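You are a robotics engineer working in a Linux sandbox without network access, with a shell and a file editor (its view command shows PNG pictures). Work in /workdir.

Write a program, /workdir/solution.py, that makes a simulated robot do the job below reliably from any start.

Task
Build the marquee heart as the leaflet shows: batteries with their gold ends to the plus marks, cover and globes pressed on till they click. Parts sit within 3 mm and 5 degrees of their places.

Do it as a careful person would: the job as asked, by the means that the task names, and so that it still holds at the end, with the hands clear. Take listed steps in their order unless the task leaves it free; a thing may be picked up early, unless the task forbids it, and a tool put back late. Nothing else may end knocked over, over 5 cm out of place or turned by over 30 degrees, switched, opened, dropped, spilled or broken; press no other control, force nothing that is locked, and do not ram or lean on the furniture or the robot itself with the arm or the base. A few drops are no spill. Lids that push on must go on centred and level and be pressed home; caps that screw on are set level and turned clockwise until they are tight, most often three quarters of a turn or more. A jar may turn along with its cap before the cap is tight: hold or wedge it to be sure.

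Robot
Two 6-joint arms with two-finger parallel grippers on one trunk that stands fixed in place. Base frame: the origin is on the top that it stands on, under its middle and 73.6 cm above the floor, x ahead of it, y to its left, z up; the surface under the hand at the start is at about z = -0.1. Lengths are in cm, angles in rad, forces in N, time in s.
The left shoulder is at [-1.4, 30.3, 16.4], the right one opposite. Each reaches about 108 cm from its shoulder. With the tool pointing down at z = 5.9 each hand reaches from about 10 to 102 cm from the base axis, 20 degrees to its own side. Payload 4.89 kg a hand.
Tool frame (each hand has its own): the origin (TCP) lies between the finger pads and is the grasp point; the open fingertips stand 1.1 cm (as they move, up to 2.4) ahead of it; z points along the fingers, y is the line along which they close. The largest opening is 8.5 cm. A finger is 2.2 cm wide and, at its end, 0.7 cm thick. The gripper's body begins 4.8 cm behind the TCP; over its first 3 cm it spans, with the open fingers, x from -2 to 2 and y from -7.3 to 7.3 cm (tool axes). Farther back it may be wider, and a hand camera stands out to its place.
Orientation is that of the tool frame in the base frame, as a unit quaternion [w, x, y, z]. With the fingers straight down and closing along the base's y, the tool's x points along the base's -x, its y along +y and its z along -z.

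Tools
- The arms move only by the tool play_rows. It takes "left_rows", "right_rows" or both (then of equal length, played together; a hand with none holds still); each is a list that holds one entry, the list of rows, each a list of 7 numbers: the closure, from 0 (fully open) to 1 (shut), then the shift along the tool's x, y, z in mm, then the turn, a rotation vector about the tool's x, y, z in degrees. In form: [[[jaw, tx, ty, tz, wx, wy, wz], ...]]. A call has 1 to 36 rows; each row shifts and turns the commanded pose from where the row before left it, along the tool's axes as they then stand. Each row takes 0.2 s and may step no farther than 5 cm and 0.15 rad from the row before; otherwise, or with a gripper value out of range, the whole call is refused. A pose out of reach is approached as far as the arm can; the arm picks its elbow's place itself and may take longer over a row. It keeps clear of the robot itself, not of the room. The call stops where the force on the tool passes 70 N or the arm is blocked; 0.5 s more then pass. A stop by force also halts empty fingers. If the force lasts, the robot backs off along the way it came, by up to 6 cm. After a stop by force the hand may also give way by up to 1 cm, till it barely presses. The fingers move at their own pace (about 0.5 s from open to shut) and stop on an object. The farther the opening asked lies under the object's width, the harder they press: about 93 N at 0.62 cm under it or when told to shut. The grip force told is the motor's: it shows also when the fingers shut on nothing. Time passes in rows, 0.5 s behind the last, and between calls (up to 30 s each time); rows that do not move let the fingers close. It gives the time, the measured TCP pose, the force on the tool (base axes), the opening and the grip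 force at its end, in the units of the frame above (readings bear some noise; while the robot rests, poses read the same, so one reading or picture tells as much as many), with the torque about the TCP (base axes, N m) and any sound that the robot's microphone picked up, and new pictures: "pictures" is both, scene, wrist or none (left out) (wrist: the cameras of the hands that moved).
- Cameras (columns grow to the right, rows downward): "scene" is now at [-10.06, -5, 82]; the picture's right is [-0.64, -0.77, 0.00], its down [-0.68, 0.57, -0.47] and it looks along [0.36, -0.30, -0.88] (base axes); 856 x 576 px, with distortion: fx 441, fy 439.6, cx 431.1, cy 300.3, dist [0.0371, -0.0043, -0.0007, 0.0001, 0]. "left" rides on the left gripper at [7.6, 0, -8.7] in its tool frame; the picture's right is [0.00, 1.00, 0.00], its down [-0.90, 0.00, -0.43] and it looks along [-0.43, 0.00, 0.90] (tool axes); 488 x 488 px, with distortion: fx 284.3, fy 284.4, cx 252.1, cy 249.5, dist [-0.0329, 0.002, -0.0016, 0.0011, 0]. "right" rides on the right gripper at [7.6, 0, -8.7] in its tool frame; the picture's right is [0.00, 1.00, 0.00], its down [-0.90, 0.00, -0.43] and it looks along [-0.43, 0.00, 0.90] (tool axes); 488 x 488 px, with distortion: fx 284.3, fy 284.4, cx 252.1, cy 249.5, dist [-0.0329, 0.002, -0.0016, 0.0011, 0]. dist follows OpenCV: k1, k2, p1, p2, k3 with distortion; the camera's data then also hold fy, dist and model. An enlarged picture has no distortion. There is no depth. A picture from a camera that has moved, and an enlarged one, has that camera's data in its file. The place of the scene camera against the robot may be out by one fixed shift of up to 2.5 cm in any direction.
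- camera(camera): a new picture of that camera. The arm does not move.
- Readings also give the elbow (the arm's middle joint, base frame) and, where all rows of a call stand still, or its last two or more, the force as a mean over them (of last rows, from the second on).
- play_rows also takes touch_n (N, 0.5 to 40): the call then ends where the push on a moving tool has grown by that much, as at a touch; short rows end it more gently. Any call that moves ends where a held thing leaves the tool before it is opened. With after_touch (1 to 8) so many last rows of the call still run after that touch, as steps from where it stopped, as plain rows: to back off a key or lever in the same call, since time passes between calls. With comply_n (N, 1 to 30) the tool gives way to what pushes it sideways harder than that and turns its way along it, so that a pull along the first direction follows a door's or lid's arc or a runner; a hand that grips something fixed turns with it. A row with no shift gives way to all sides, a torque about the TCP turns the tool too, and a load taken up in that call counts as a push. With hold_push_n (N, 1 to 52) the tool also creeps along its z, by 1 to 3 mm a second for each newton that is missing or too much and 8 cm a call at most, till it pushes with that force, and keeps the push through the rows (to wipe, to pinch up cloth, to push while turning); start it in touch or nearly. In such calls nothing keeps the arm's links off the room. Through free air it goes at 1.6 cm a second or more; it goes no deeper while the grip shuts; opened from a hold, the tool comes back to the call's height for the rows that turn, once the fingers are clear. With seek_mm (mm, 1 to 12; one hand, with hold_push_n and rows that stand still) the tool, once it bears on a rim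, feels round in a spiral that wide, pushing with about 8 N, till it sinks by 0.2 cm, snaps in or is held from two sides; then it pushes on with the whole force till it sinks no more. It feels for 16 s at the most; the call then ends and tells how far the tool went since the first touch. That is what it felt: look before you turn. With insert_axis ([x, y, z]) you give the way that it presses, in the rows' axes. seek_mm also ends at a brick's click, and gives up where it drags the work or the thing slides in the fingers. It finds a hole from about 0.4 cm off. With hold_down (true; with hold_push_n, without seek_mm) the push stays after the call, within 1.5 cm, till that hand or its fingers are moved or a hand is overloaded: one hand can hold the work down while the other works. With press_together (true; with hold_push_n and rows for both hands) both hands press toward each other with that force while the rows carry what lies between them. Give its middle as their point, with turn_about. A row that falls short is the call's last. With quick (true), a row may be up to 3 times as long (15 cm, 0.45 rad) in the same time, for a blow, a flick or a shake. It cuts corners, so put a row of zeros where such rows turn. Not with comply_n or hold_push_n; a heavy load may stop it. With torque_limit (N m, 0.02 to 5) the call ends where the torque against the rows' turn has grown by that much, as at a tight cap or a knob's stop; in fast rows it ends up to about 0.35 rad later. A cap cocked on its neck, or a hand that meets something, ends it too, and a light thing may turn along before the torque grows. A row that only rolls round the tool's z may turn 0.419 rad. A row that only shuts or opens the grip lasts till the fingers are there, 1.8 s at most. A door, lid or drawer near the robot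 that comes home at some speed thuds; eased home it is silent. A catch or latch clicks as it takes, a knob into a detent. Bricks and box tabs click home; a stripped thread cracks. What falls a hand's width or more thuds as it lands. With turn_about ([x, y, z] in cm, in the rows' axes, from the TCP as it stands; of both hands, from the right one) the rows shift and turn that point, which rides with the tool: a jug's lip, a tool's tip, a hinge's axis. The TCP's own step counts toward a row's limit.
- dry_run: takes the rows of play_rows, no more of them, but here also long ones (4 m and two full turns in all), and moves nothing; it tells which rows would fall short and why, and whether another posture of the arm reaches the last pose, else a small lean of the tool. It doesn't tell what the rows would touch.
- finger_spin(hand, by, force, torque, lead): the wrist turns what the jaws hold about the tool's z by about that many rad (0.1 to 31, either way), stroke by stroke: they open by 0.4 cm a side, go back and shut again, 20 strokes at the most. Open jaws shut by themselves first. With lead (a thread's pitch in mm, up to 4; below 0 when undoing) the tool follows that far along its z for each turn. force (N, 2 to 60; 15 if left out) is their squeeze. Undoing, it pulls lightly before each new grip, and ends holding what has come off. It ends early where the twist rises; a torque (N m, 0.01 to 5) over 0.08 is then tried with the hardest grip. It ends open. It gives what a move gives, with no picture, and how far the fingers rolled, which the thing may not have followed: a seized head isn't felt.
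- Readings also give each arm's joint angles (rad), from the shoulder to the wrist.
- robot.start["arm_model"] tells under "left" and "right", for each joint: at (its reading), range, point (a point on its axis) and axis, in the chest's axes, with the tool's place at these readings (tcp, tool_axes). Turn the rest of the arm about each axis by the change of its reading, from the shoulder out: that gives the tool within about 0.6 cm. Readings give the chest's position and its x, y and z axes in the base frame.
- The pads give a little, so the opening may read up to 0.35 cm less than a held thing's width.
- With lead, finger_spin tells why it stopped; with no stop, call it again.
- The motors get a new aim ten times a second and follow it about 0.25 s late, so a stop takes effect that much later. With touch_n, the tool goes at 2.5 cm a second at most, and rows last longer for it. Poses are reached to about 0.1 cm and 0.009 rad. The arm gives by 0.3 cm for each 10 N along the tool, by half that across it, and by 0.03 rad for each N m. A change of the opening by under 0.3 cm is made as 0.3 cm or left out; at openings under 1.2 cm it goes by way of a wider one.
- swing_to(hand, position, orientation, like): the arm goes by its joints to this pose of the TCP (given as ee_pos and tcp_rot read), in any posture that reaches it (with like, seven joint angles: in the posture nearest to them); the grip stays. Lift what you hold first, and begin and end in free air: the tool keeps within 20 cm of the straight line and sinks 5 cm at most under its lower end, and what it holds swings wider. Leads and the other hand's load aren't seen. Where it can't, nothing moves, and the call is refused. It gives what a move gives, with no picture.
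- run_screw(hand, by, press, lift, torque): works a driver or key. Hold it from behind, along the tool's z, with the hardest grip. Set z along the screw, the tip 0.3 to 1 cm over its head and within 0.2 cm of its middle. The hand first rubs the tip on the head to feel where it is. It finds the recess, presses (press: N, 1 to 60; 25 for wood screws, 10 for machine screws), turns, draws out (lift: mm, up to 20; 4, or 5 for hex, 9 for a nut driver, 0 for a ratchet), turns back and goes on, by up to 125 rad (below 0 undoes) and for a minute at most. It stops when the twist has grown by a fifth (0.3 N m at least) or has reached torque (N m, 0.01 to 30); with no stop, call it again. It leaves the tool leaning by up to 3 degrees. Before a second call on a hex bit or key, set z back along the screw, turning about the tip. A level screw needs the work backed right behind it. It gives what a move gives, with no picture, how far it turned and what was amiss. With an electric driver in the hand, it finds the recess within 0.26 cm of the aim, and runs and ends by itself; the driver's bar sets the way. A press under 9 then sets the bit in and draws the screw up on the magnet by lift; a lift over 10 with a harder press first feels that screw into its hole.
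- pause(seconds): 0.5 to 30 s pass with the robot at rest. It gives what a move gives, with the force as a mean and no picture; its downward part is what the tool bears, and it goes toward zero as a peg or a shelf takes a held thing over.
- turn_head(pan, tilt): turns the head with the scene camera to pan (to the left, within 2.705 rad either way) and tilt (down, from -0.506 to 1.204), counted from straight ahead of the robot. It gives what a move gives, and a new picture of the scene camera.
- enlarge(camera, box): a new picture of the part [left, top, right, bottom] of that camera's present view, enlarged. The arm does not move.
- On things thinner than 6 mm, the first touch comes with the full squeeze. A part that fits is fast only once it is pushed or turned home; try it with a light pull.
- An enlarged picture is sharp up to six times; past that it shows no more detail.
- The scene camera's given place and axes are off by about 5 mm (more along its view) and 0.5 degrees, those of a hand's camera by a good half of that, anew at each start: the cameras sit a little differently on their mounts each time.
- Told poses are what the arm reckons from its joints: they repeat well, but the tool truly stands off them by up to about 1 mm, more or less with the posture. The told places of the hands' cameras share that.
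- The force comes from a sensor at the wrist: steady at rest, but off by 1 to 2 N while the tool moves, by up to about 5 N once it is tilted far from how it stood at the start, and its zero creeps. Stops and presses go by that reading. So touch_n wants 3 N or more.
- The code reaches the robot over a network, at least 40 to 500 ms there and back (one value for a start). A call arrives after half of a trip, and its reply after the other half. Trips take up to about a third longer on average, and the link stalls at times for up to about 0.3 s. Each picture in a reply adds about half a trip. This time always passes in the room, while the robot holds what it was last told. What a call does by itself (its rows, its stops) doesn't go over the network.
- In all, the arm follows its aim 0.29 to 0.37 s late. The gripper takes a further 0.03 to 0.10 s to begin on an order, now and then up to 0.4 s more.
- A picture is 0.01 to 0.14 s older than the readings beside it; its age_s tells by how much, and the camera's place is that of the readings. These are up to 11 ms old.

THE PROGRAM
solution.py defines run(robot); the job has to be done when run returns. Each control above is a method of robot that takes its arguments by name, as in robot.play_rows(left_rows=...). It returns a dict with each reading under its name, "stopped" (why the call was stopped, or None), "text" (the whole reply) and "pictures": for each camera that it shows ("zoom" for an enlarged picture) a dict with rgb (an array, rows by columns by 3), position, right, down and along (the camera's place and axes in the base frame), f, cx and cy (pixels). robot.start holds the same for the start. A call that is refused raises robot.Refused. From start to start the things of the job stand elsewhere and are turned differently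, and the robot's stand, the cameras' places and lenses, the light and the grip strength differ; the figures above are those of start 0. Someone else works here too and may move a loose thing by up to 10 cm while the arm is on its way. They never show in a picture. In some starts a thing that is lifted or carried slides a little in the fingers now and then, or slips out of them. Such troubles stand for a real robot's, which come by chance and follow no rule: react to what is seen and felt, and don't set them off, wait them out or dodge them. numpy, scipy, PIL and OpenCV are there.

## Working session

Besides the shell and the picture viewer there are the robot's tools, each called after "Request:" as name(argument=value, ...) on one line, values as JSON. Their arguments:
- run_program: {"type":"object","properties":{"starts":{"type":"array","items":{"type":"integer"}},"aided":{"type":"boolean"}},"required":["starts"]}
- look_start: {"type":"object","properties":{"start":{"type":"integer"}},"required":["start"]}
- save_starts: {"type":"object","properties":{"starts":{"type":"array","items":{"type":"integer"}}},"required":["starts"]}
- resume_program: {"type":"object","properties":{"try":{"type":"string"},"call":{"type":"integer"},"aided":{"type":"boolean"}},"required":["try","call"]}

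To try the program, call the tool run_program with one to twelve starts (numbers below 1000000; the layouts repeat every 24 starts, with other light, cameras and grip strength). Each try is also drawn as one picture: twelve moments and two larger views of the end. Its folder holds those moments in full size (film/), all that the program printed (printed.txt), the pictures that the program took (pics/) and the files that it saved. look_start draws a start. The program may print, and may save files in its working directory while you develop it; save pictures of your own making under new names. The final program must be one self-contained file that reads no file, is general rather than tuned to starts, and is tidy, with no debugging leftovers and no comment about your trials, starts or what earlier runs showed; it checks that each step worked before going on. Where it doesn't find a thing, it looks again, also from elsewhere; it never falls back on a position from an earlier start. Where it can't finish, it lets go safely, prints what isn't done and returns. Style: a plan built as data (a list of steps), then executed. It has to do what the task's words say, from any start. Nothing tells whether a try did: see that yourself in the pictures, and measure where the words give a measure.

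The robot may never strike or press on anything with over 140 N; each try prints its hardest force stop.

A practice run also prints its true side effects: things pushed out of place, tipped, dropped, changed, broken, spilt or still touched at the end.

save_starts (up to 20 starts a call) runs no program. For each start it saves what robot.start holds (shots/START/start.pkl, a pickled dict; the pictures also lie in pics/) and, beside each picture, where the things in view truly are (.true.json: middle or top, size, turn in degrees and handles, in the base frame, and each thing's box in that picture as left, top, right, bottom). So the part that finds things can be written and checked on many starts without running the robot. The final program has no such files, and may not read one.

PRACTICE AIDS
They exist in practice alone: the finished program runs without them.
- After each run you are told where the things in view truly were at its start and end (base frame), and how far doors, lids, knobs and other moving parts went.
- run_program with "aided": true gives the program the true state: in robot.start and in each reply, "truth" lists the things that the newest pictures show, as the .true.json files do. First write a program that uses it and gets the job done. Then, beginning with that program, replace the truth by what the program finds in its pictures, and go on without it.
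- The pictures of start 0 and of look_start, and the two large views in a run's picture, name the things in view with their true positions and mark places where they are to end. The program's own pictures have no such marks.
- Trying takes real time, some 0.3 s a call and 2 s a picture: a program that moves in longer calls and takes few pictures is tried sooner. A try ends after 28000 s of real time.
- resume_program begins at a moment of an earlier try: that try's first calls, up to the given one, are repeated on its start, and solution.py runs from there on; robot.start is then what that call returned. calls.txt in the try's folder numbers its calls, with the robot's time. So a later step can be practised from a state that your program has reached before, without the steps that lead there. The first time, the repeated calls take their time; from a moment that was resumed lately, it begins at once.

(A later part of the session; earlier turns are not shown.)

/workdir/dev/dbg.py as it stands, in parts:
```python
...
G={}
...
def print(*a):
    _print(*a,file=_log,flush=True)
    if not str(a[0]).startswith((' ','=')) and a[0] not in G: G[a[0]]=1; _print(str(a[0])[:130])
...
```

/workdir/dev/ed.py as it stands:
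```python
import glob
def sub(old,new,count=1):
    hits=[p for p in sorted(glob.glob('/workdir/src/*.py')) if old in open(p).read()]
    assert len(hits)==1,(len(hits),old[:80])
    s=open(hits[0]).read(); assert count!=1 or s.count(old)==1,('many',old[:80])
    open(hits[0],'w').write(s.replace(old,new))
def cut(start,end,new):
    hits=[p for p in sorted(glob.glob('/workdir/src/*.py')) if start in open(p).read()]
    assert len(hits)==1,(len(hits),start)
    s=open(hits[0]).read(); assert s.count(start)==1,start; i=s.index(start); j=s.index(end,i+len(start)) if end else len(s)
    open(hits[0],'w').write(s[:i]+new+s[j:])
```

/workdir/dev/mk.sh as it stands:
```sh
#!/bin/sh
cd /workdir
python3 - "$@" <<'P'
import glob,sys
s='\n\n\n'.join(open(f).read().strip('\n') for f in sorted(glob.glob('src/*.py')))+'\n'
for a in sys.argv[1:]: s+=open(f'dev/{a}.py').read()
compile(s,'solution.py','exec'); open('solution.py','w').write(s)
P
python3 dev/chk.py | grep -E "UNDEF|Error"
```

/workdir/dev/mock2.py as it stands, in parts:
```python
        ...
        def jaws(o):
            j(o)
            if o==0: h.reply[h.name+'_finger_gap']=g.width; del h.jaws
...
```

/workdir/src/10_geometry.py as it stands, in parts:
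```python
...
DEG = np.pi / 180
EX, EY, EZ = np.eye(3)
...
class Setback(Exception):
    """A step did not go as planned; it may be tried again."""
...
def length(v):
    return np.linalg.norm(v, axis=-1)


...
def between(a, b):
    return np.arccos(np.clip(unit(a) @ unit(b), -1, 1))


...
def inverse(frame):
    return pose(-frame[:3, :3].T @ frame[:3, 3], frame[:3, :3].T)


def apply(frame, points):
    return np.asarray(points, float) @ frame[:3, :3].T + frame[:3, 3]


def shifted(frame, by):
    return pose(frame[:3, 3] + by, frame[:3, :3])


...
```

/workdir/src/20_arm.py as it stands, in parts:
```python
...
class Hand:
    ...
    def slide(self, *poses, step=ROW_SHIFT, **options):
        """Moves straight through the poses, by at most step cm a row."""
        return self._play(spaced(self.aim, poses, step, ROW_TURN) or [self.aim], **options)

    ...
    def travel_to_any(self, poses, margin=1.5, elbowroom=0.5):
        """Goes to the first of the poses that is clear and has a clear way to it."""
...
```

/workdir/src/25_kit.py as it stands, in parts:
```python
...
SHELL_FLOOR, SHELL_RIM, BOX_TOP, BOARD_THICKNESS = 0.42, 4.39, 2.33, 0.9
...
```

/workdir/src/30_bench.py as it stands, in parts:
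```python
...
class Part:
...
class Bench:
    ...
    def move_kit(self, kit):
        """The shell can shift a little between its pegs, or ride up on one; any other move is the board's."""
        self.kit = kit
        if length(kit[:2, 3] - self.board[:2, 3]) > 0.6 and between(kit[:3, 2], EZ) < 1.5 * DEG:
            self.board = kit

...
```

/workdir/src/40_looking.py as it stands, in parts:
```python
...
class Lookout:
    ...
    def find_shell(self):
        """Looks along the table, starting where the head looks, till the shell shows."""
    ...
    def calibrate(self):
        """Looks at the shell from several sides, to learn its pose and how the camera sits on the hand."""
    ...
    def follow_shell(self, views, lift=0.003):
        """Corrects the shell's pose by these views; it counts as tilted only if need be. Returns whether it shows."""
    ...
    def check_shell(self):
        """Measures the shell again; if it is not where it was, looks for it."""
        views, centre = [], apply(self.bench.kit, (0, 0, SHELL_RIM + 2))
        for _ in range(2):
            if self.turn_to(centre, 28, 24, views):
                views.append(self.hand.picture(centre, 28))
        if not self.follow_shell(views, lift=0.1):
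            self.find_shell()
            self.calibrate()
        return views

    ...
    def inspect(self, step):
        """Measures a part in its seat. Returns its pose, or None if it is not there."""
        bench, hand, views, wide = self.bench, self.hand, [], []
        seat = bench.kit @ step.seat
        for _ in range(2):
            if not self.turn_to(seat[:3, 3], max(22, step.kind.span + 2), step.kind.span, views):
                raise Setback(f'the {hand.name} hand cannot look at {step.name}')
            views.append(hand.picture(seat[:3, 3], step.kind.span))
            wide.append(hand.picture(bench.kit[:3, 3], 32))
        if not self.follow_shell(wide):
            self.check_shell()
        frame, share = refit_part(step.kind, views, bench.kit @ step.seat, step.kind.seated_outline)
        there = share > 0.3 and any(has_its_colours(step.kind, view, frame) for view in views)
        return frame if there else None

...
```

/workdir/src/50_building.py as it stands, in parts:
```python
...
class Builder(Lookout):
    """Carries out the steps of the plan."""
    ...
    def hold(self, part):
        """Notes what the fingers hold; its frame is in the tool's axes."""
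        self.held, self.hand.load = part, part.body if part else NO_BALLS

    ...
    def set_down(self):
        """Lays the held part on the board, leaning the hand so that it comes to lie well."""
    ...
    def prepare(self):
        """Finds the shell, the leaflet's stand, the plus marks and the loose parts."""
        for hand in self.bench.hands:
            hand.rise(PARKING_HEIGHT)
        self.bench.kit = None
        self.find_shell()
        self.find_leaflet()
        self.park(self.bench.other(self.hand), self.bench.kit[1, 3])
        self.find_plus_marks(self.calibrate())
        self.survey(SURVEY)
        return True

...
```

View /workdir/runs/035_start144/film.png

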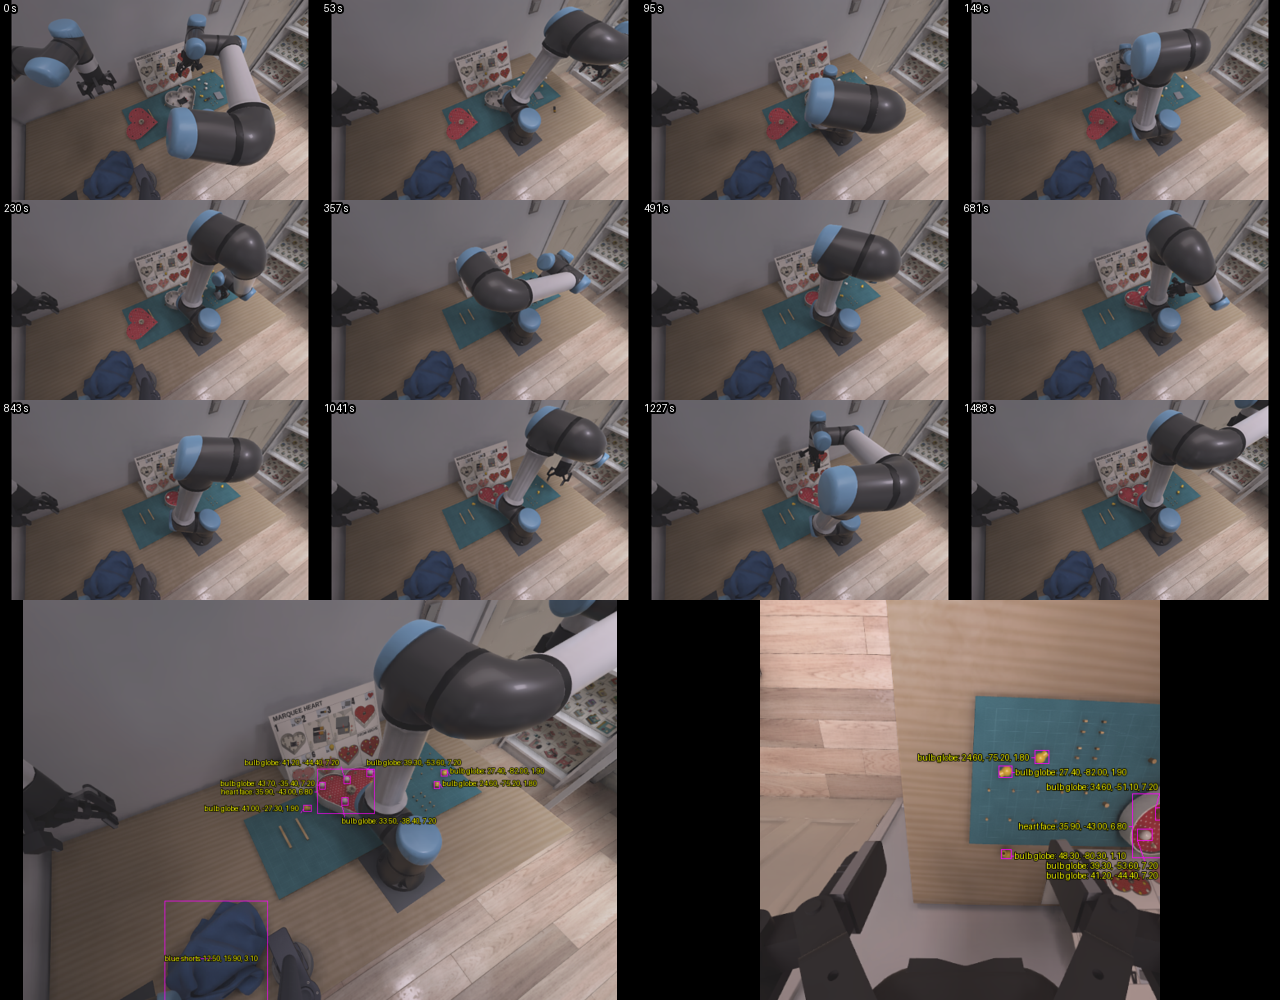

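```bash
cd /workdir && sed -n '1,/def check_shell/p' src/40_looking.py; grep -n "kit\[2, 3\]" src/*.py; grep -v dry_run runs/035_start49/log.txt | awk '/== white globe 4 call 615/,/== yellow globe 1 call/' | cut -c1-200 | head -40
```

```text
# ---------------------------------------------------------------- looking

WORK_AHEAD = 36.0                     # how far ahead of the robot the search for the shell begins
PARKING_HEIGHT = 38.0
CALIBRATION_LOOKS = ((85, 25, -22), (85, 25, 22), (0, -15, 0), (0, 55, 0), (-85, 25, -22), (-85, 25, 22))
SURVEY = ((0, 32), (3, 0), (4, -22), (4, -42), (-19, -40), (-19, -18))
WIDER_SURVEY = ((-20, 6), (-20, 30), (-38, -46), (-38, -22), (-38, 14), (20, -36), (20, -52), (12, -10),
                (12, 12), (20, 36), (0, 48), (0, 16), (-4, 0), (-6, -16), (-6, -52))


class Lookout:
    """Finds and measures things with the camera of the working hand."""

    def __init__(self, robot):
        self.robot, self.bench = robot, Bench(robot)
        self.hand = self.bench.right

    def park(self, hand, work_y):
        """Takes a hand well to its own side of the work."""
        side = np.sign(hand.linkage.shoulder[1])
        y = side * np.clip(side * work_y + 62, 20, 90)
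        x = hand.linkage.shoulder[0] + np.sqrt(max(36 ** 2 - (y - hand.linkage.shoulder[1]) ** 2, 15 ** 2))
        if length(hand.aim[:3, 3] - (x, y, PARKING_HEIGHT)) > 7:
            hand.travel_to_any(pose((x + ahead, y, PARKING_HEIGHT), attitude(0)) for ahead in (0, 6))

    def find_shell(self):
        """Looks along the table, starting where the head looks, till the shell shows."""
        scene, hand = self.robot.start['pictures']['scene'], self.hand
        gaze = View(scene, camera_pose(scene)).on_level((scene['cx'], scene['cy']), 0)
        for aside, yaw in ((-8, 0), (-24, 0), (10, 0), (-8, -1), (-42, -0.5), (28, 0.5), (46, 0.5)):
            target = (WORK_AHEAD, gaze[1] + aside, 0)
            self.park(self.bench.other(hand), target[1])
            if not hand.travel_to_any(hand.viewpoint(target, 50, yaw + k, 15 * DEG) for k in (0, 0.8, -0.8)):
                continue
            view = hand.picture(target)
            chart = Chart(view, SHELL_RIM + 0.4, 0.45)
            for frame, _ in chart.matches(strokes(RIM_OUTSIDE, step=0.5), np.arange(120) * 3 * DEG, 0.55)[:3]:
                if (view.tone(apply(frame, ring(5)))[1] > RED[0, 1]) == self.bench.is_fitted(FACE):
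                    kit, _ = fit_outline([view], self.shell_outline, shifted(frame, -SHELL_RIM * EZ),
                                         (1, 0.6, 0.4), (1, 1, 1, 0.003, 0.003, 0.1))
                    self.bench.kit = self.bench.board = kit
                    return
        raise Setback('the heart shell is nowhere to be seen')

    def find_leaflet(self):
        bench, hand = self.bench, self.hand
        target = apply(bench.kit, (20, 0, 5))
        guesses = [bench.kit @ pose((23.9, y, 12.5), turn(-LEAFLET_SLOPE * EY)) for y in np.arange(-9, 9.1, 1.5)]
        bench.leaflet = guesses[len(guesses) // 2]
        if hand.travel_to_any(hand.viewpoint(target, 48, 0, lean * DEG, raised=16 * DEG) for lean in (0, 15)):
            view = hand.picture(target)
            fits = [fit_outline([view], lambda eye: LEAFLET_LINES, guess, (1.2, 0.6, 0.3),
                                (0.3, 1, 0.3, 0.01, 0.002, 0.01)) for guess in guesses]
            bench.leaflet = max(fits, key=lambda fit: fit[1])[0]

    def find_plus_marks(self, views):
        """Sees at which end of each battery slot its red plus mark lies."""
        def redness(place):
            return sum(view.tone(apply(self.bench.kit, place + ring(0.15)))[1] for view in views)

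        self.bench.plus_marks = [max(at_height(mirrored((x, PLUS_ASIDE)), SHELL_FLOOR), key=redness) for x in SLOTS]

    def shell_outline(self, eye):
        if self.bench.is_fitted(FACE):
            return RIM_LINES[RIM_LINES[:, 6] > 0]
        return RIM_LINES if self.bench.is_fitted(COVER) else open_shell_outline(eye)

    def calibrate(self):
        """Looks at the shell from several sides, to learn its pose and how the camera sits on the hand."""
        bench, hand, views = self.bench, self.hand, []
        centre = bench.kit[:3, 3]
        outward = heading(centre - hand.linkage.shoulder)
        for yaw, lean, aside in np.array(CALIBRATION_LOOKS) * DEG:
            if hand.travel_to_any(hand.viewpoint(centre, distance, outward + yaw + more * DEG, lean, aside)
                                  for more in (0, 25, -25, 50, -50, 90, -90) for distance in (30, 36)):
                views.append(hand.picture(centre + 3 * EZ, 32))
        if len(views) < 4:
            raise Setback(f'the {hand.name} hand cannot look at the shell')
        before = views[0].frame
        kit, share = fit_outline(views, self.shell_outline, bench.kit, (1, 0.6, 0.4, 0.25, 0.15, 0.15),
                                 (1, 1, 1, 0.002, 0.002, 0.1), calibrate=True)
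        if share < 0.6:
            raise Setback('the shell does not fit its pictures')
        bench.kit, bench.board = kit, kit @ inverse(bench.kit) @ bench.board
        hand.correction = hand.correction @ inverse(before) @ views[0].frame
        bare = middles(strokes(heart(6.44, SHELL_RIM))) if bench.is_fitted(FACE) else ring(5.5, SHELL_FLOOR)
        hand.white = np.median([view.tone(apply(kit, bare)) for view in views], 0)
        return views

    def follow_shell(self, views, lift=0.003):
        """Corrects the shell's pose by these views; it counts as tilted only if need be. Returns whether it shows."""
        for reaches, spread in (((0.3, 0.15, 0.15), (0.3, 0.3, lift, 0.0003, 0.0003, 0.02)),
                                (np.geomspace(2.2, 0.13, 12), (1, 1, 1, 0.05, 0.05, 0.1))):
            kit, share = fit_outline(views, self.shell_outline, self.bench.kit, reaches, spread)
            if share > 0.55:
                self.bench.move_kit(kit)
                return True
        return False

    def check_shell(self):
src/30_bench.py:144:            charts[z, kind.cell] = charts.get((z, kind.cell)) or Chart(view, self.kit[2, 3] + z, kind.cell)
== white globe 4 call 615 t 956 cpu 53
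  672 survey w[-40, -13]? w[-10, 1]? w[-48, 1]? w[5, -9]? f[4, -1]? w[-48, 39]? w[-52, 0]? y[1, -42] y[5, 17] w[30, -29]? y[3, -48] y[1, -53] leaflet [20.16 -7.01 11.95]
  677 study white globe 0.97 at [ 5.15 -9.4   5.47] moved [-0.01 -0.    0.01] 16.8deg tilt 0
  683 grip right yaw -83 lean 35 roll 0 w 2.10 open 3.30 cost 0.88
  684 pick white globe 0.97 at [ 5.16 -9.41  5.46] moved [ 0.01 -0.01 -0.  ] 0.0deg tilt 0
  690 check_grip white globe 0.92 at [-0.42  0.03  1.84] moved [-0.01  0.03 -0.  ] 0.0deg tilt 0
  692 check_grip white globe 0.92 at [-0.42  0.03  1.85] moved [-0.01  0.01  0.  ] 0.0deg tilt 0
  693 insert yaw -83 lean 35 roll 0 gap 2.05
    touch True [0.   0.   0.02]
    press 0.02 -0.02/7N(2,3) -0.16/10N(8,3) -0.31/13N(15,4) -0.42/15N(22,6) -0.31/7N(20,1)
  706 follow_shell shell 0.95 [ 37.56 -38.54   1.25] moved [-0.14 -0.11 -0.  ] [0.   0.   0.76]
  705 inspect white globe 0.96 at [ 5.2  -9.41  5.49] moved [ 0.01 -0.06  0.06] 0.3deg tilt 0
  709 PRESS HOME
    press -0.29 -0.42/3N(13,2) -0.42/3N(13,2)
  720 follow_shell shell 0.96 [ 37.58 -38.5    1.25] moved [0.02 0.04 0.  ] [0.   0.   0.38]
  719 inspect white globe 0.97 at [ 5.18 -9.38  5.46] moved [-0.01 -0.03  0.03] 0.2deg tilt 0
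  723 PRESS HOME
    press -0.20 -0.29/3N(7,4) -0.47/4N(22,5) -0.45/1N(22,1)
  734 inspect white globe 0.97 at [ 5.16 -9.36  5.46] moved [-0.03 -0.01  0.03] 0.0deg tilt 0
  741 inspect yellow globe 0.99 at [ 0.04 -8.02  5.43] moved [-0.01  0.02  0.  ] 0.3deg tilt 0
  747 inspect white globe 0.97 at [4.82 0.02 5.46] moved [-0.03  0.02  0.03] 0.2deg tilt 0
  755 follow_shell shell 0.94 [ 37.52 -38.51   1.25] moved [-0.05 -0.04 -0.  ] [ 0.   -0.    0.03]
  754 inspect white globe 0.96 at [-3.95 -3.96  5.45] moved [0.02 0.05 0.02] 0.4deg tilt 0
  761 follow_shell shell 0.99 [ 37.57 -38.47   1.25] moved [0.05 0.05 0.  ] [ 0.    0.   -0.02]
  760 inspect yellow globe 0.23 at [-8.14  0.    5.48] moved [-0.14  0.    0.05] 5.4deg tilt 5
== yellow globe 1 call 764 t 1301 cpu 121
```

```bash
cd /workdir && cat > dev/t.py <<'E'
from ed import *
sub('''or ride up on one; any other move is the board's."""
        self.kit = kit
        if length(kit[:2, 3] - self.board[:2, 3]) > 0.6 and between(kit[:3, 2], EZ) < 1.5 * DEG:
''','''or ride up on them; any other move is the board's."""
        self.kit, shift = kit, kit[:3, 3] - self.board[:3, 3]
        if length(shift[:2]) > 0.6 and shift[2] < 0.6 and between(kit[:3, 2], EZ) < 1.5 * DEG:
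''')
sub("""        views, centre = [], apply(self.bench.kit, (0, 0, SHELL_RIM + 2))
""","""        bench, views = self.bench, []
        board, centre = bench.board, apply(bench.kit, (0, 0, SHELL_RIM + 2))
""")
sub("""            self.find_shell()
            self.calibrate()
        return views
""","""            self.find_shell()
            self.calibrate()
            bench.board = board
            bench.move_kit(bench.kit)
        return views
""")
sub("""        if not self.follow_shell(wide):
            self.check_shell()
""","""        if not self.follow_shell(wide):
            self.check_shell()
        if length((bench.kit @ step.seat - seat)[:3, 3]) > 1:
            raise Setback('the shell has moved')
""")
E
python3 dev/t.py
cat > dev/pop.py <<'E'

# ---- fault injection
_ins=Builder.insert
def _insert(s,st,t):
    c=s.bench.clicks; _ins(s,st,t)
    if st.name not in G:
        G[st.name]=(s.hand,s.hand.aim)
        if st.name in('white globe 1','white globe 3') and s.bench.clicks==c:
            print('  INJECT fake click'); s.bench.clicks+=1; G['fake']=st.name
Builder.insert=_insert
_rel=Builder.release
def _release(s,p):
    _rel(s,p)
    if G.get('fake')=='white globe 3': print('  INJECT own pop'); s.bench.clicks-=1; G['fake']='done'
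Builder.release=_release
_sec=Builder.secure
def _secure(s,st):
    _sec(s,st)
    if st.name=='white globe 2' and G.get('fake')=='white globe 1': print('  INJECT other pop'); s.bench.clicks-=1; G['fake']='done'
    victim='yellow globe 4'
    if st.name=='yellow globe 5' and 'v' not in G and 'fake' not in G and G[victim][0] is s.hand:
        G['v']=1; h,t=G[victim]; print('  INJECT removal of',victim)
        h.jaws(2.9)
        if h.travel_to_any([shifted(t,5*EZ)],0,-.5):
            h.slide(t,touch_n=7); h.jaws(2.1); h.jaws(0)
            h.slide(shifted(t,6*EZ),step=1); step=[x for x in s.bench.done if x.name==victim][0]
            s.hold(Part(step.kind,inverse(t)@s.bench.kit@step.seat,measured=True)); s.set_down(); s.bench.loose.pop()
Builder.secure=_secure
E
sh dev/mk.sh; python3 dev/chk.py; sh dev/mk.sh dbg pop
```

```text
unknown attrs: ['Refused', 'start']
unused attrs/methods: []
```

Request:
run_program(starts=[146,49])

```text
start 146: the program ran to its end; ended at 1137 s after 872 calls; force stops 0; side effects: none; picture: runs/036_start146/film.png
truly, at the start (base frame, cm): heart face middle [32.6, -12.4, 2.5], turned -179.0 degrees; battery middle [18.8, -66.8, 0.5], turned -134.0 degrees; battery middle [37.6, -58.7, 1.4], turned -176.0 degrees; battery cover middle [35.3, -66.3, 1.4], turned 72.0 degrees; bulb globe middle [43.7, -80.4, 1.7], turned -102.0 degrees; bulb globe middle [49.0, -57.1, 1.7], turned -155.0 degrees; bulb globe middle [51.6, -65.1, 1.9], turned -84.0 degrees; bulb globe middle [57.4, -73.7, 1.7], turned 164.0 degrees; bulb globe middle [55.2, -54.7, 1.7], turned 168.0 degrees; bulb globe middle [56.2, -79.7, 1.7], turned 179.0 degrees; bulb globe middle [39.1, -81.6, 1.7], turned -140.0 degrees;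 bulb globe middle [58.6, -69.8, 1.7], turned -86.0 degrees; bulb globe middle [55.3, -87.3, 0.7], turned -158.0 degrees; bulb globe middle [54.8, -45.3, 1.7], turned -143.0 degrees
truly, at the end (base frame, cm): heart face middle [41.0, -43.5, 5.4], turned -85.0 degrees; bulb globe middle [46.4, -42.9, 5.9], turned -85.0 degrees; bulb globe middle [42.4, -51.4, 5.9], turned 40.0 degrees; bulb globe middle [37.2, -39.8, 5.9], turned -64.0 degrees; bulb globe middle [49.7, -47.3, 5.9], turned -152.0 degrees; bulb globe middle [38.0, -47.8, 5.9], turned 38.0 degrees; bulb globe middle [48.8, -37.9, 5.9], turned 157.0 degrees; bulb globe middle [47.6, -52.2, 5.9], turned 128.0 degrees; bulb globe middle [40.8, -35.4, 5.9], turned -34.0 degrees; bulb globe middle [45.8, -33.6, 5.9], turned 81.0 degrees; bulb globe middle [33.6, -44.1, 5.9], turned -23.0 degrees; blue shorts middle [13.3, 16.2, 2.9], its own corners (two of the hem, then the upper outer ends) [[8.7, 17.1, -0.1], [11.1, 4.6, -0.1], [22.0, 5.2, 0.4], [23.2, 18.4, 0.0]], the middle of its top edge [16.6, 8.7, -0.1], 19% lying open
The marquee heart is built.
END calls 872 t 1137 cpu 65

start 49: the program ran to its end; ended at 1118 s after 720 calls; force stops 0; side effects: none; picture: runs/036_start49/film.png
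truly, at the start (base frame, cm): heart face middle [30.3, -12.3, 1.9], turned -7.0 degrees; battery middle [13.9, -81.6, 0.4], turned -172.0 degrees; battery middle [39.0, -66.3, 0.7], turned 0.0 degrees; battery cover middle [17.0, -75.2, 0.5], turned 61.0 degrees; bulb globe middle [31.2, -72.7, 1.0], turned -37.0 degrees; bulb globe middle [46.3, -39.7, 1.0], turned 169.0 degrees; bulb globe middle [45.5, -66.0, 1.0], turned 8.0 degrees; bulb globe middle [38.8, -91.6, 0.1], turned 164.0 degrees; bulb globe middle [30.3, -67.2, 1.0], turned 53.0 degrees; bulb globe middle [39.1, -80.4, 1.0], turned -172.0 degrees; bulb globe middle [44.7, -72.4, 1.0], turned 155.0 degrees; bulb globe middle [40.8, -86.4, 1.0], turned 161.0 degrees; bulb globe middle [30.8, -60.5, 1.0], turned -163.0 degrees; heart shell middle [32.3, -45.2, 2.4], turned -91.0 degrees; project board middle [32.0, -45.2, 0.1], turned -91.0 degrees; marquee heart leaflet middle [60.0, -45.6, 12.4], turned -91.0 degrees
truly, at the end (base frame, cm): heart face middle [32.6, -45.1, 4.8], turned -91.0 degrees; bulb globe middle [37.9, -45.2, 5.2], turned -83.0 degrees; bulb globe middle [25.1, -44.9, 5.2], turned -7.0 degrees; bulb globe middle [29.2, -41.0, 5.2], turned 27.0 degrees; bulb globe middle [40.9, -40.6, 5.2], turned -76.0 degrees; bulb globe middle [29.0, -49.0, 5.2], turned 51.0 degrees; bulb globe middle [33.3, -37.1, 5.2], turned -76.0 degrees; bulb globe middle [38.0, -54.6, 5.2], turned 76.0 degrees; bulb globe middle [40.7, -50.1, 5.2], turned 17.0 degrees; bulb globe middle [38.5, -35.9, 5.2], turned -137.0 degrees; bulb globe middle [32.9, -53.2, 5.2], turned 35.0 degrees; blue shorts middle [12.3, 17.2, 2.3], its own corners (two of the hem, then the upper outer ends) [[7.8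, 18.7, -0.8], [8.7, 6.0, -0.8], [19.6, 5.3, -0.3], [22.4, 18.3, -0.6]], the middle of its top edge [14.6, 9.5, -0.8], 19% lying open
The marquee heart is built.
END calls 720 t 1118 cpu 69
```

```bash
cd /workdir && grep -v dry_run runs/036_start146/log.txt | grep -A7 "INJECT" | cut -c1-170; echo '#####'; grep -v dry_run runs/036_start49/log.txt | grep -A45 "INJECT" | cut -c1-170
```

```text
  INJECT fake click
  237 inspect white globe 0.99 at [-3.94 -3.98  5.55] moved [0.03 0.03 0.12] 0.7deg tilt 1
== white globe 2 call 241 t 324 cpu 22
  244 study white globe 1.00 at [  7.98 -22.7    1.54] moved [0. 0. 0.] 7.7deg tilt 1
  249 grip right yaw 121 lean 1 roll 0 w 2.10 open 3.30 cost 0.00
  250 pick white globe 1.00 at [  7.95 -22.68   1.57] moved [-0.02  0.02  0.02] 0.2deg tilt 1
  256 check_grip white globe 1.00 at [-0.02 -0.01  1.52] moved [-0.02 -0.01 -0.02] 0.5deg tilt 1
  258 check_grip white globe 0.96 at [-0.03 -0.    1.52] moved [-0.01  0.   -0.  ] 0.4deg tilt 1
--
  INJECT other pop
  301 follow_shell shell 0.87 [ 41.36 -43.38   0.67] moved [-0.03 -0.04 -0.  ] [ 0.    0.   -0.01]
  300 inspect white globe 0.99 at [-3.96 -3.95  5.6 ] moved [0.01 0.06 0.17] 0.6deg tilt 1
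  304 PRESS HOME
   [call 317 play_rows] ['heard: snap']
    press 0.11 0.08/6N(1,1) 0.07/11N(1,1) 0.06/16N(1,1) 0.05/22N(1,3) 0.05/27N(2,2) 0.03/34N(2,1) 0.02/40N(2,2) -0.00/44N(4,2) -0.08/47N(4,2) -0.03/4N(4,1)
== white globe 3 call 320 t 422 cpu 25
  323 study white globe 1.00 at [ -1.28 -37.1    1.12] moved [-0.01  0.01  0.02] 8.5deg tilt 90
--
  INJECT fake click
  INJECT own pop
  352 follow_shell shell 0.99 [ 41.42 -43.35   0.67] moved [0.06 0.03 0.  ] [-0.    0.    0.02]
  351 inspect white globe 0.94 at [ 4.79 -0.    5.56] moved [-0.06 -0.    0.13] 0.4deg tilt 1
  355 PRESS HOME
   [call 367 play_rows] ['heard: snap']
    press 0.11 0.09/5N(2,1) 0.08/10N(2,1) 0.07/15N(4,1) 0.06/20N(4,2) 0.06/24N(2,1) 0.04/32N(2,1) 0.03/37N(4,1) -0.06/40N(4,2) -0.01/3N(4,2)
  372 inspect white globe 0.94 at [4.81 0.02 5.47] moved [-0.04  0.02  0.04] 0.4deg tilt 1
== white globe 4 call 376 t 489 cpu 27
#####
  INJECT fake click
  230 inspect white globe 0.94 at [-3.95 -4.03  5.55] moved [ 0.02 -0.02  0.12] 0.5deg tilt 0
== white globe 2 call 234 t 339 cpu 19
  237 study white globe 1.00 at [ 12.58 -20.38   1.06] moved [ 0.   -0.    0.01] 4.8deg tilt 91
  241 grip right yaw -172 lean 50 roll 0 w 2.10 open 3.30 cost 0.72
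  242 pick white globe 1.00 at [ 12.55 -20.35   1.06] moved [-0.03  0.03 -0.  ] 0.8deg tilt 90
  248 check_grip white globe 0.97 at [-0.53  0.02  1.79] moved [-0.06  0.02 -0.04] 0.8deg tilt 90
  250 check_grip white globe 0.80 at [-0.53  0.02  1.79] moved [-0.    0.01  0.  ] 0.8deg tilt 1
  251 insert yaw -167 lean -41 roll 0 gap 2.05
    touch True [0.   0.   0.14]
   [call 255 play_rows] ['heard: snap']
    press 0.14 0.13/8N(2,2) 0.01/12N(4,2) 0.02/5N(4,2)
  262 inspect white globe 0.99 at [-3.99  4.    5.39] moved [-0.02 -0.01 -0.04] 0.6deg tilt 1
  INJECT other pop
  269 inspect white globe 0.93 at [-3.93 -4.01  5.54] moved [ 0.04 -0.    0.11] 0.3deg tilt 0
  273 PRESS HOME
   [call 285 play_rows] ['heard: snap']
    press 0.09 0.08/5N(6,1) 0.05/10N(2,1) 0.04/16N(4,3) 0.03/21N(2,2) 0.02/29N(4,1) 0.01/32N(2,2) -0.09/38N(4,5) -0.05/4N(8,2)
== white globe 3 call 288 t 415 cpu 22
  291 study white globe 1.00 at [ -1.26 -27.2    1.07] moved [ 0.   -0.    0.01] 4.0deg tilt 90
  296 grip right yaw 143 lean 18 roll 0 w 2.10 open 3.30 cost 2.25
  297 pick white globe 1.00 at [ -1.3  -27.21   1.07] moved [-0.04 -0.01  0.01] 0.4deg tilt 90
  303 check_grip white globe 1.00 at [-0.18  0.01  1.8 ] moved [-0.01  0.01  0.01] 1.0deg tilt 89
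  303 SET DOWN
  312 study white globe 1.00 at [ -4.11 -31.11   1.04] moved [-0.    0.    0.01] 7.2deg tilt 90
  316 grip right yaw -57 lean 50 roll 0 w 2.10 open 3.30 cost 0.70
  317 pick white globe 1.00 at [ -4.13 -31.13   1.04] moved [-0.02 -0.02  0.  ] 0.3deg tilt 90
  323 check_grip white globe 1.00 at [-0.44  0.02  1.84] moved [0.03 0.02 0.02] 0.2deg tilt 90
  325 check_grip white globe 0.97 at [-0.44  0.02  1.84] moved [ 0.  0. -0.] 0.7deg tilt 0
  326 insert yaw 83 lean -41 roll 0 gap 2.05
    touch True [0.   0.   0.14]
   [call 330 play_rows] ['heard: snap']
    press 0.14 0.11/6N(3,1) 0.02/11N(0,4) 0.03/4N(2,3)
  337 follow_shell shell 1.00 [ 33.07 -45.09   0.02] moved [0.06 0.01 0.  ] [ 0.   -0.   -0.03]
  336 inspect white globe 0.89 at [4.83 0.01 5.46] moved [-0.02  0.01  0.03] 0.3deg tilt 0
== white globe 4 call 340 t 504 cpu 27
  343 study white globe 1.00 at [ 12.51 -26.86   1.08] moved [-0.    0.    0.01] 14.5deg tilt 90
  349 grip right yaw -41 lean 45 roll 0 w 2.15 open 3.35 cost 1.88
  350 pick white globe 1.00 at [ 12.55 -26.87   1.08] moved [ 0.04 -0.02 -0.  ] 0.1deg tilt 90
  356 check_grip white globe 0.92 at [-0.47  0.02  1.83] moved [0.   0.02 0.01] 0.0deg tilt 90
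  356 SET DOWN
  366 study white globe 1.00 at [ -4.09 -31.19   1.02] moved [-0.    0.    0.01] 13.2deg tilt 90
  370 grip right yaw -41 lean 50 roll 0 w 2.10 open 3.30 cost 0.70
  371 pick white globe 1.00 at [ -4.11 -31.19   1.03] moved [-0.01  0.    0.01] 0.4deg tilt 89
  377 check_grip white globe 1.00 at [-0.49  0.01  1.8 ] moved [-0.03  0.01 -0.02] 0.9deg tilt 90
  379 check_grip white globe 0.97 at [-0.5   0.02  1.79] moved [-0.01  0.01 -0.01] 0.3deg tilt 0
  380 insert yaw -88 lean -40 roll -1 gap 2.05
   [call 382 play_rows] ['heard: snap']
    touch True [0.   0.   0.05]
    press 0.05 0.04/2N(2,1) 0.03/8N(1,2) 0.04/-0N(1,5)
  390 inspect white globe 0.96 at [ 5.2  -9.37  5.44] moved [ 0.01 -0.02  0.01] 0.2deg tilt 0
== white globe 5 call 394 t 591 cpu 35
  397 study white globe 1.00 at [ -6.31 -43.65   0.18] moved [ 0.   -0.    0.01] 12.8deg tilt 124
  401 grip right yaw 75 lean 45 roll 0 w 2.95 open 4.15 cost 3.50
  402 pick white globe 0.98 at [ -6.32 -43.6    0.17] moved [-0.01  0.05 -0.  ] 0.3deg tilt 124
  408 check_grip white globe 0.83 at [-0.46  0.23  1.74] moved [ 0.01  0.23 -0.02] 2.3deg tilt 124
  408 SET DOWN
  417 study white globe 1.00 at [ -8.12 -33.99   1.1 ] moved [-0.  0.  0.] 0.2deg tilt 90
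  422 grip right yaw -30 lean 50 roll 0 w 2.10 open 3.30 cost 0.70
```

```bash
cd /workdir && sed -i "s/if st.name in('white globe 1','white globe 3') and/if False and/" dev/pop.py && sh dev/mk.sh dbg pop; echo built
```

```text
built
```

Request:
run_program(starts=[144])

```text
start 144: the program ran to its end; ended at 1085 s after 716 calls; force stops 0; side effects: none; picture: runs/037_start144/film.png
truly, at the start (base frame, cm): heart face middle [31.7, -13.7, 2.7], turned -31.0 degrees; battery middle [24.1, -63.4, 1.5], turned 89.0 degrees; battery cover middle [22.4, -73.6, 1.3], turned -17.0 degrees; bulb globe middle [36.2, -73.1, 1.9], turned 8.0 degrees; bulb globe middle [28.4, -62.0, 1.9], turned 24.0 degrees; bulb globe middle [45.4, -54.8, 1.9], turned -30.0 degrees; bulb globe middle [27.7, -81.9, 1.9], turned -94.0 degrees; bulb globe middle [32.3, -69.6, 2.1], turned -92.0 degrees; bulb globe middle [44.5, -87.6, 1.9], turned 179.0 degrees; bulb globe middle [42.8, -71.1, 1.9], turned 92.0 degrees; bulb globe middle [47.5, -80.4, 0.9], turned -50.0 degrees; bulb globe middle [38.3, -62.9, 1.9], turned -155.0 degrees; heart shell middle [31.5, -46.8, 3.2], turned -92.0 degrees; project board middle [31.2, -46.8, 1.0], turned -92.0 degrees; marquee heart leaflet middle [58.0, -47.9, 13.2], turned -92.0 degrees; blue shorts middle [12.5, 15.9, 3.1], its own corners (two of the hem, then the upper outer ends) [[8.1, 17.5, 0.1], [8.8, 4.7, 0.1], [19.7, 3.8, 0.5], [22.6, 16.8, 0.2]], the middle of its top edge [14.7, 8.1, 0.1], 19% lying open
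truly, at the end (base frame, cm): heart face middle [32.8, -69.1, 6.4], turned 177.0 degrees; bulb globe middle [23.1, -74.3, 7.0], turned -10.0 degrees; bulb globe middle [33.1, -61.6, 6.8], turned -110.0 degrees; bulb globe middle [36.9, -65.8, 6.7], turned 177.0 degrees; bulb globe middle [40.7, -70.0, 6.6], turned -175.0 degrees; bulb globe middle [28.9, -65.4, 6.9], turned -95.0 degrees; bulb globe middle [37.0, -77.6, 6.7], turned 33.0 degrees; bulb globe middle [32.4, -74.4, 6.8], turned -174.0 degrees; bulb globe middle [27.6, -77.1, 6.9], turned 107.0 degrees; bulb globe middle [41.8, -75.2, 6.6], turned 33.0 degrees; bulb globe middle [24.7, -69.3, 7.0], turned -32.0 degrees; heart shell middle [32.7, -68.9, 4.0], turned 177.0 degrees; blue shorts middle [12.5, 15.9, 3.1], its own corners (two of the hem, then the upper outer ends) [[8.1, 17.5, 0.1], [8.8, 4.7, 0.1], [19.7, 3.8, 0.5], [22.6, 16.8, 0.2]], the middle of its top edge [14.7, 8.1, 0.1], 19% lying open
The marquee heart is built.
END calls 716 t 1085 cpu 58
```

```bash
cd /workdir && grep -v dry_run runs/037_start144/log.txt | grep -A70 "INJECT" | cut -c1-190
```

```text
  INJECT removal of yellow globe 4
  630 SET DOWN
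  643 follow_shell shell 0.02 [ 32.27 -46.93   0.76] moved [-0.08 -0.15 -0.03] [-0.    0.    0.14]
  643 follow_shell shell 0.06 [ 32.4  -46.93   0.29] moved [ 0.05 -0.15 -0.51] [ -1.36 -14.44  -6.32]
  647 find_shell shell 0.98 [ 32.73 -69.15   1.94] moved [-0.02  1.55  1.54] [-0.6  -0.24  0.45]
  649 calibrate shell 0.96 [ 32.62 -69.59   1.61] moved [-0.11 -0.44 -0.33] [-0.38  0.18 -0.17]
  643 review white globe 0.00 at [-3.97 -4.01  5.43] moved [0. 0. 0.] 0.0deg tilt 1
  663 inspect white globe 0.99 at [-3.96 -3.99  5.39] moved [ 0.01  0.02 -0.04] 0.6deg tilt 2
  643 review white globe 0.79 at [-4.08  4.14  5.4 ] moved [-0.11  0.13 -0.03] 1.5deg tilt 1
  669 inspect white globe 0.96 at [-3.94  4.02  5.41] moved [ 0.03  0.01 -0.02] 0.5deg tilt 1
  643 review white globe 0.00 at [4.85 0.   5.43] moved [0. 0. 0.] 0.0deg tilt 1
  675 inspect white globe 0.94 at [4.86 0.02 5.41] moved [ 0.01  0.02 -0.02] 0.4deg tilt 1
  643 review white globe 0.00 at [ 5.19 -9.35  5.43] moved [0. 0. 0.] 0.0deg tilt 1
  681 inspect white globe 0.96 at [ 5.2  -9.33  5.41] moved [ 0.01  0.02 -0.02] 0.3deg tilt 1
  643 review white globe 0.00 at [5.19 9.35 5.43] moved [0. 0. 0.] 0.0deg tilt 1
  688 follow_shell shell 0.99 [ 32.64 -69.61   1.61] moved [ 0.06 -0.03 -0.  ] [-0.    0.    0.01]
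  687 inspect white globe 0.99 at [5.19 9.35 5.4 ] moved [ 0.   -0.   -0.03] 0.4deg tilt 1
  643 review yellow globe 0.89 at [-7.92  0.04  5.24] moved [ 0.08  0.04 -0.19] 2.9deg tilt 2
  643 review yellow globe 0.00 at [ 0.05 -8.04  5.43] moved [0. 0. 0.] 0.0deg tilt 1
  694 follow_shell shell 0.99 [ 32.59 -69.6    1.61] moved [-0.05  0.01  0.  ] [-0.    0.   -0.02]
  693 inspect yellow globe 0.97 at [ 0.06 -8.01  5.4 ] moved [ 0.01  0.03 -0.03] 0.3deg tilt 1
  643 review yellow globe 0.00 at [0.05 8.04 5.43] moved [0. 0. 0.] 0.0deg tilt 1
  700 follow_shell shell 0.93 [ 32.65 -69.6    1.61] moved [ 0.05 -0.01 -0.  ] [-0.    0.   -0.01]
  699 inspect yellow globe 0.97 at [0.05 8.04 5.36] moved [ 0.    0.   -0.07] 0.6deg tilt 1
  643 review yellow globe 0.00 at [ 7.75 -4.74  5.43] moved [0. 0. 0.] 0.0deg tilt 1
  706 follow_shell shell 0.93 [ 32.58 -69.59   1.61] moved [-0.06  0.01  0.  ] [-0.   -0.    0.02]
  705 inspect yellow globe 1.00 at [ 7.76 -4.72  5.41] moved [ 0.01  0.02 -0.02] 0.4deg tilt 1
  643 review yellow globe 0.00 at [7.75 4.74 5.43] moved [0. 0. 0.] 0.0deg tilt 1
  711 inspect yellow globe 0.99 at [7.76 4.75 5.4 ] moved [ 0.01  0.01 -0.03] 0.3deg tilt 1
The marquee heart is built.
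END calls 716 t 1085 cpu 58
```

```bash
cd /workdir && mkdir -p bak/038 && cp src/*.py bak/038/; sh dev/mk.sh; python3 dev/chk.py; cp solution.py bak/038/solution.py; wc -l solution.py; md5sum solution.py; grep -nE "open\(|pickle|truth|INJECT|_Spy|development|import |print\(" solution.py
```

```text
unknown attrs: ['Refused', 'start']
unused attrs/methods: []
1986 solution.py
5478c14870e2787ccfab82008c39f37c  solution.py
7:from copy import copy
8:from dataclasses import dataclass
9:from functools import cached_property
10:from itertools import islice, product
12:import cv2
13:import numpy as np
14:from scipy import ndimage
15:from scipy.spatial.transform import Rotation
1903:                print(f'freeing the hand: {further}')
1912:                print(f'{name}: {trouble}')
1986:    print('Not done: ' + ', '.join(left) if left else 'The marquee heart is built.')
```

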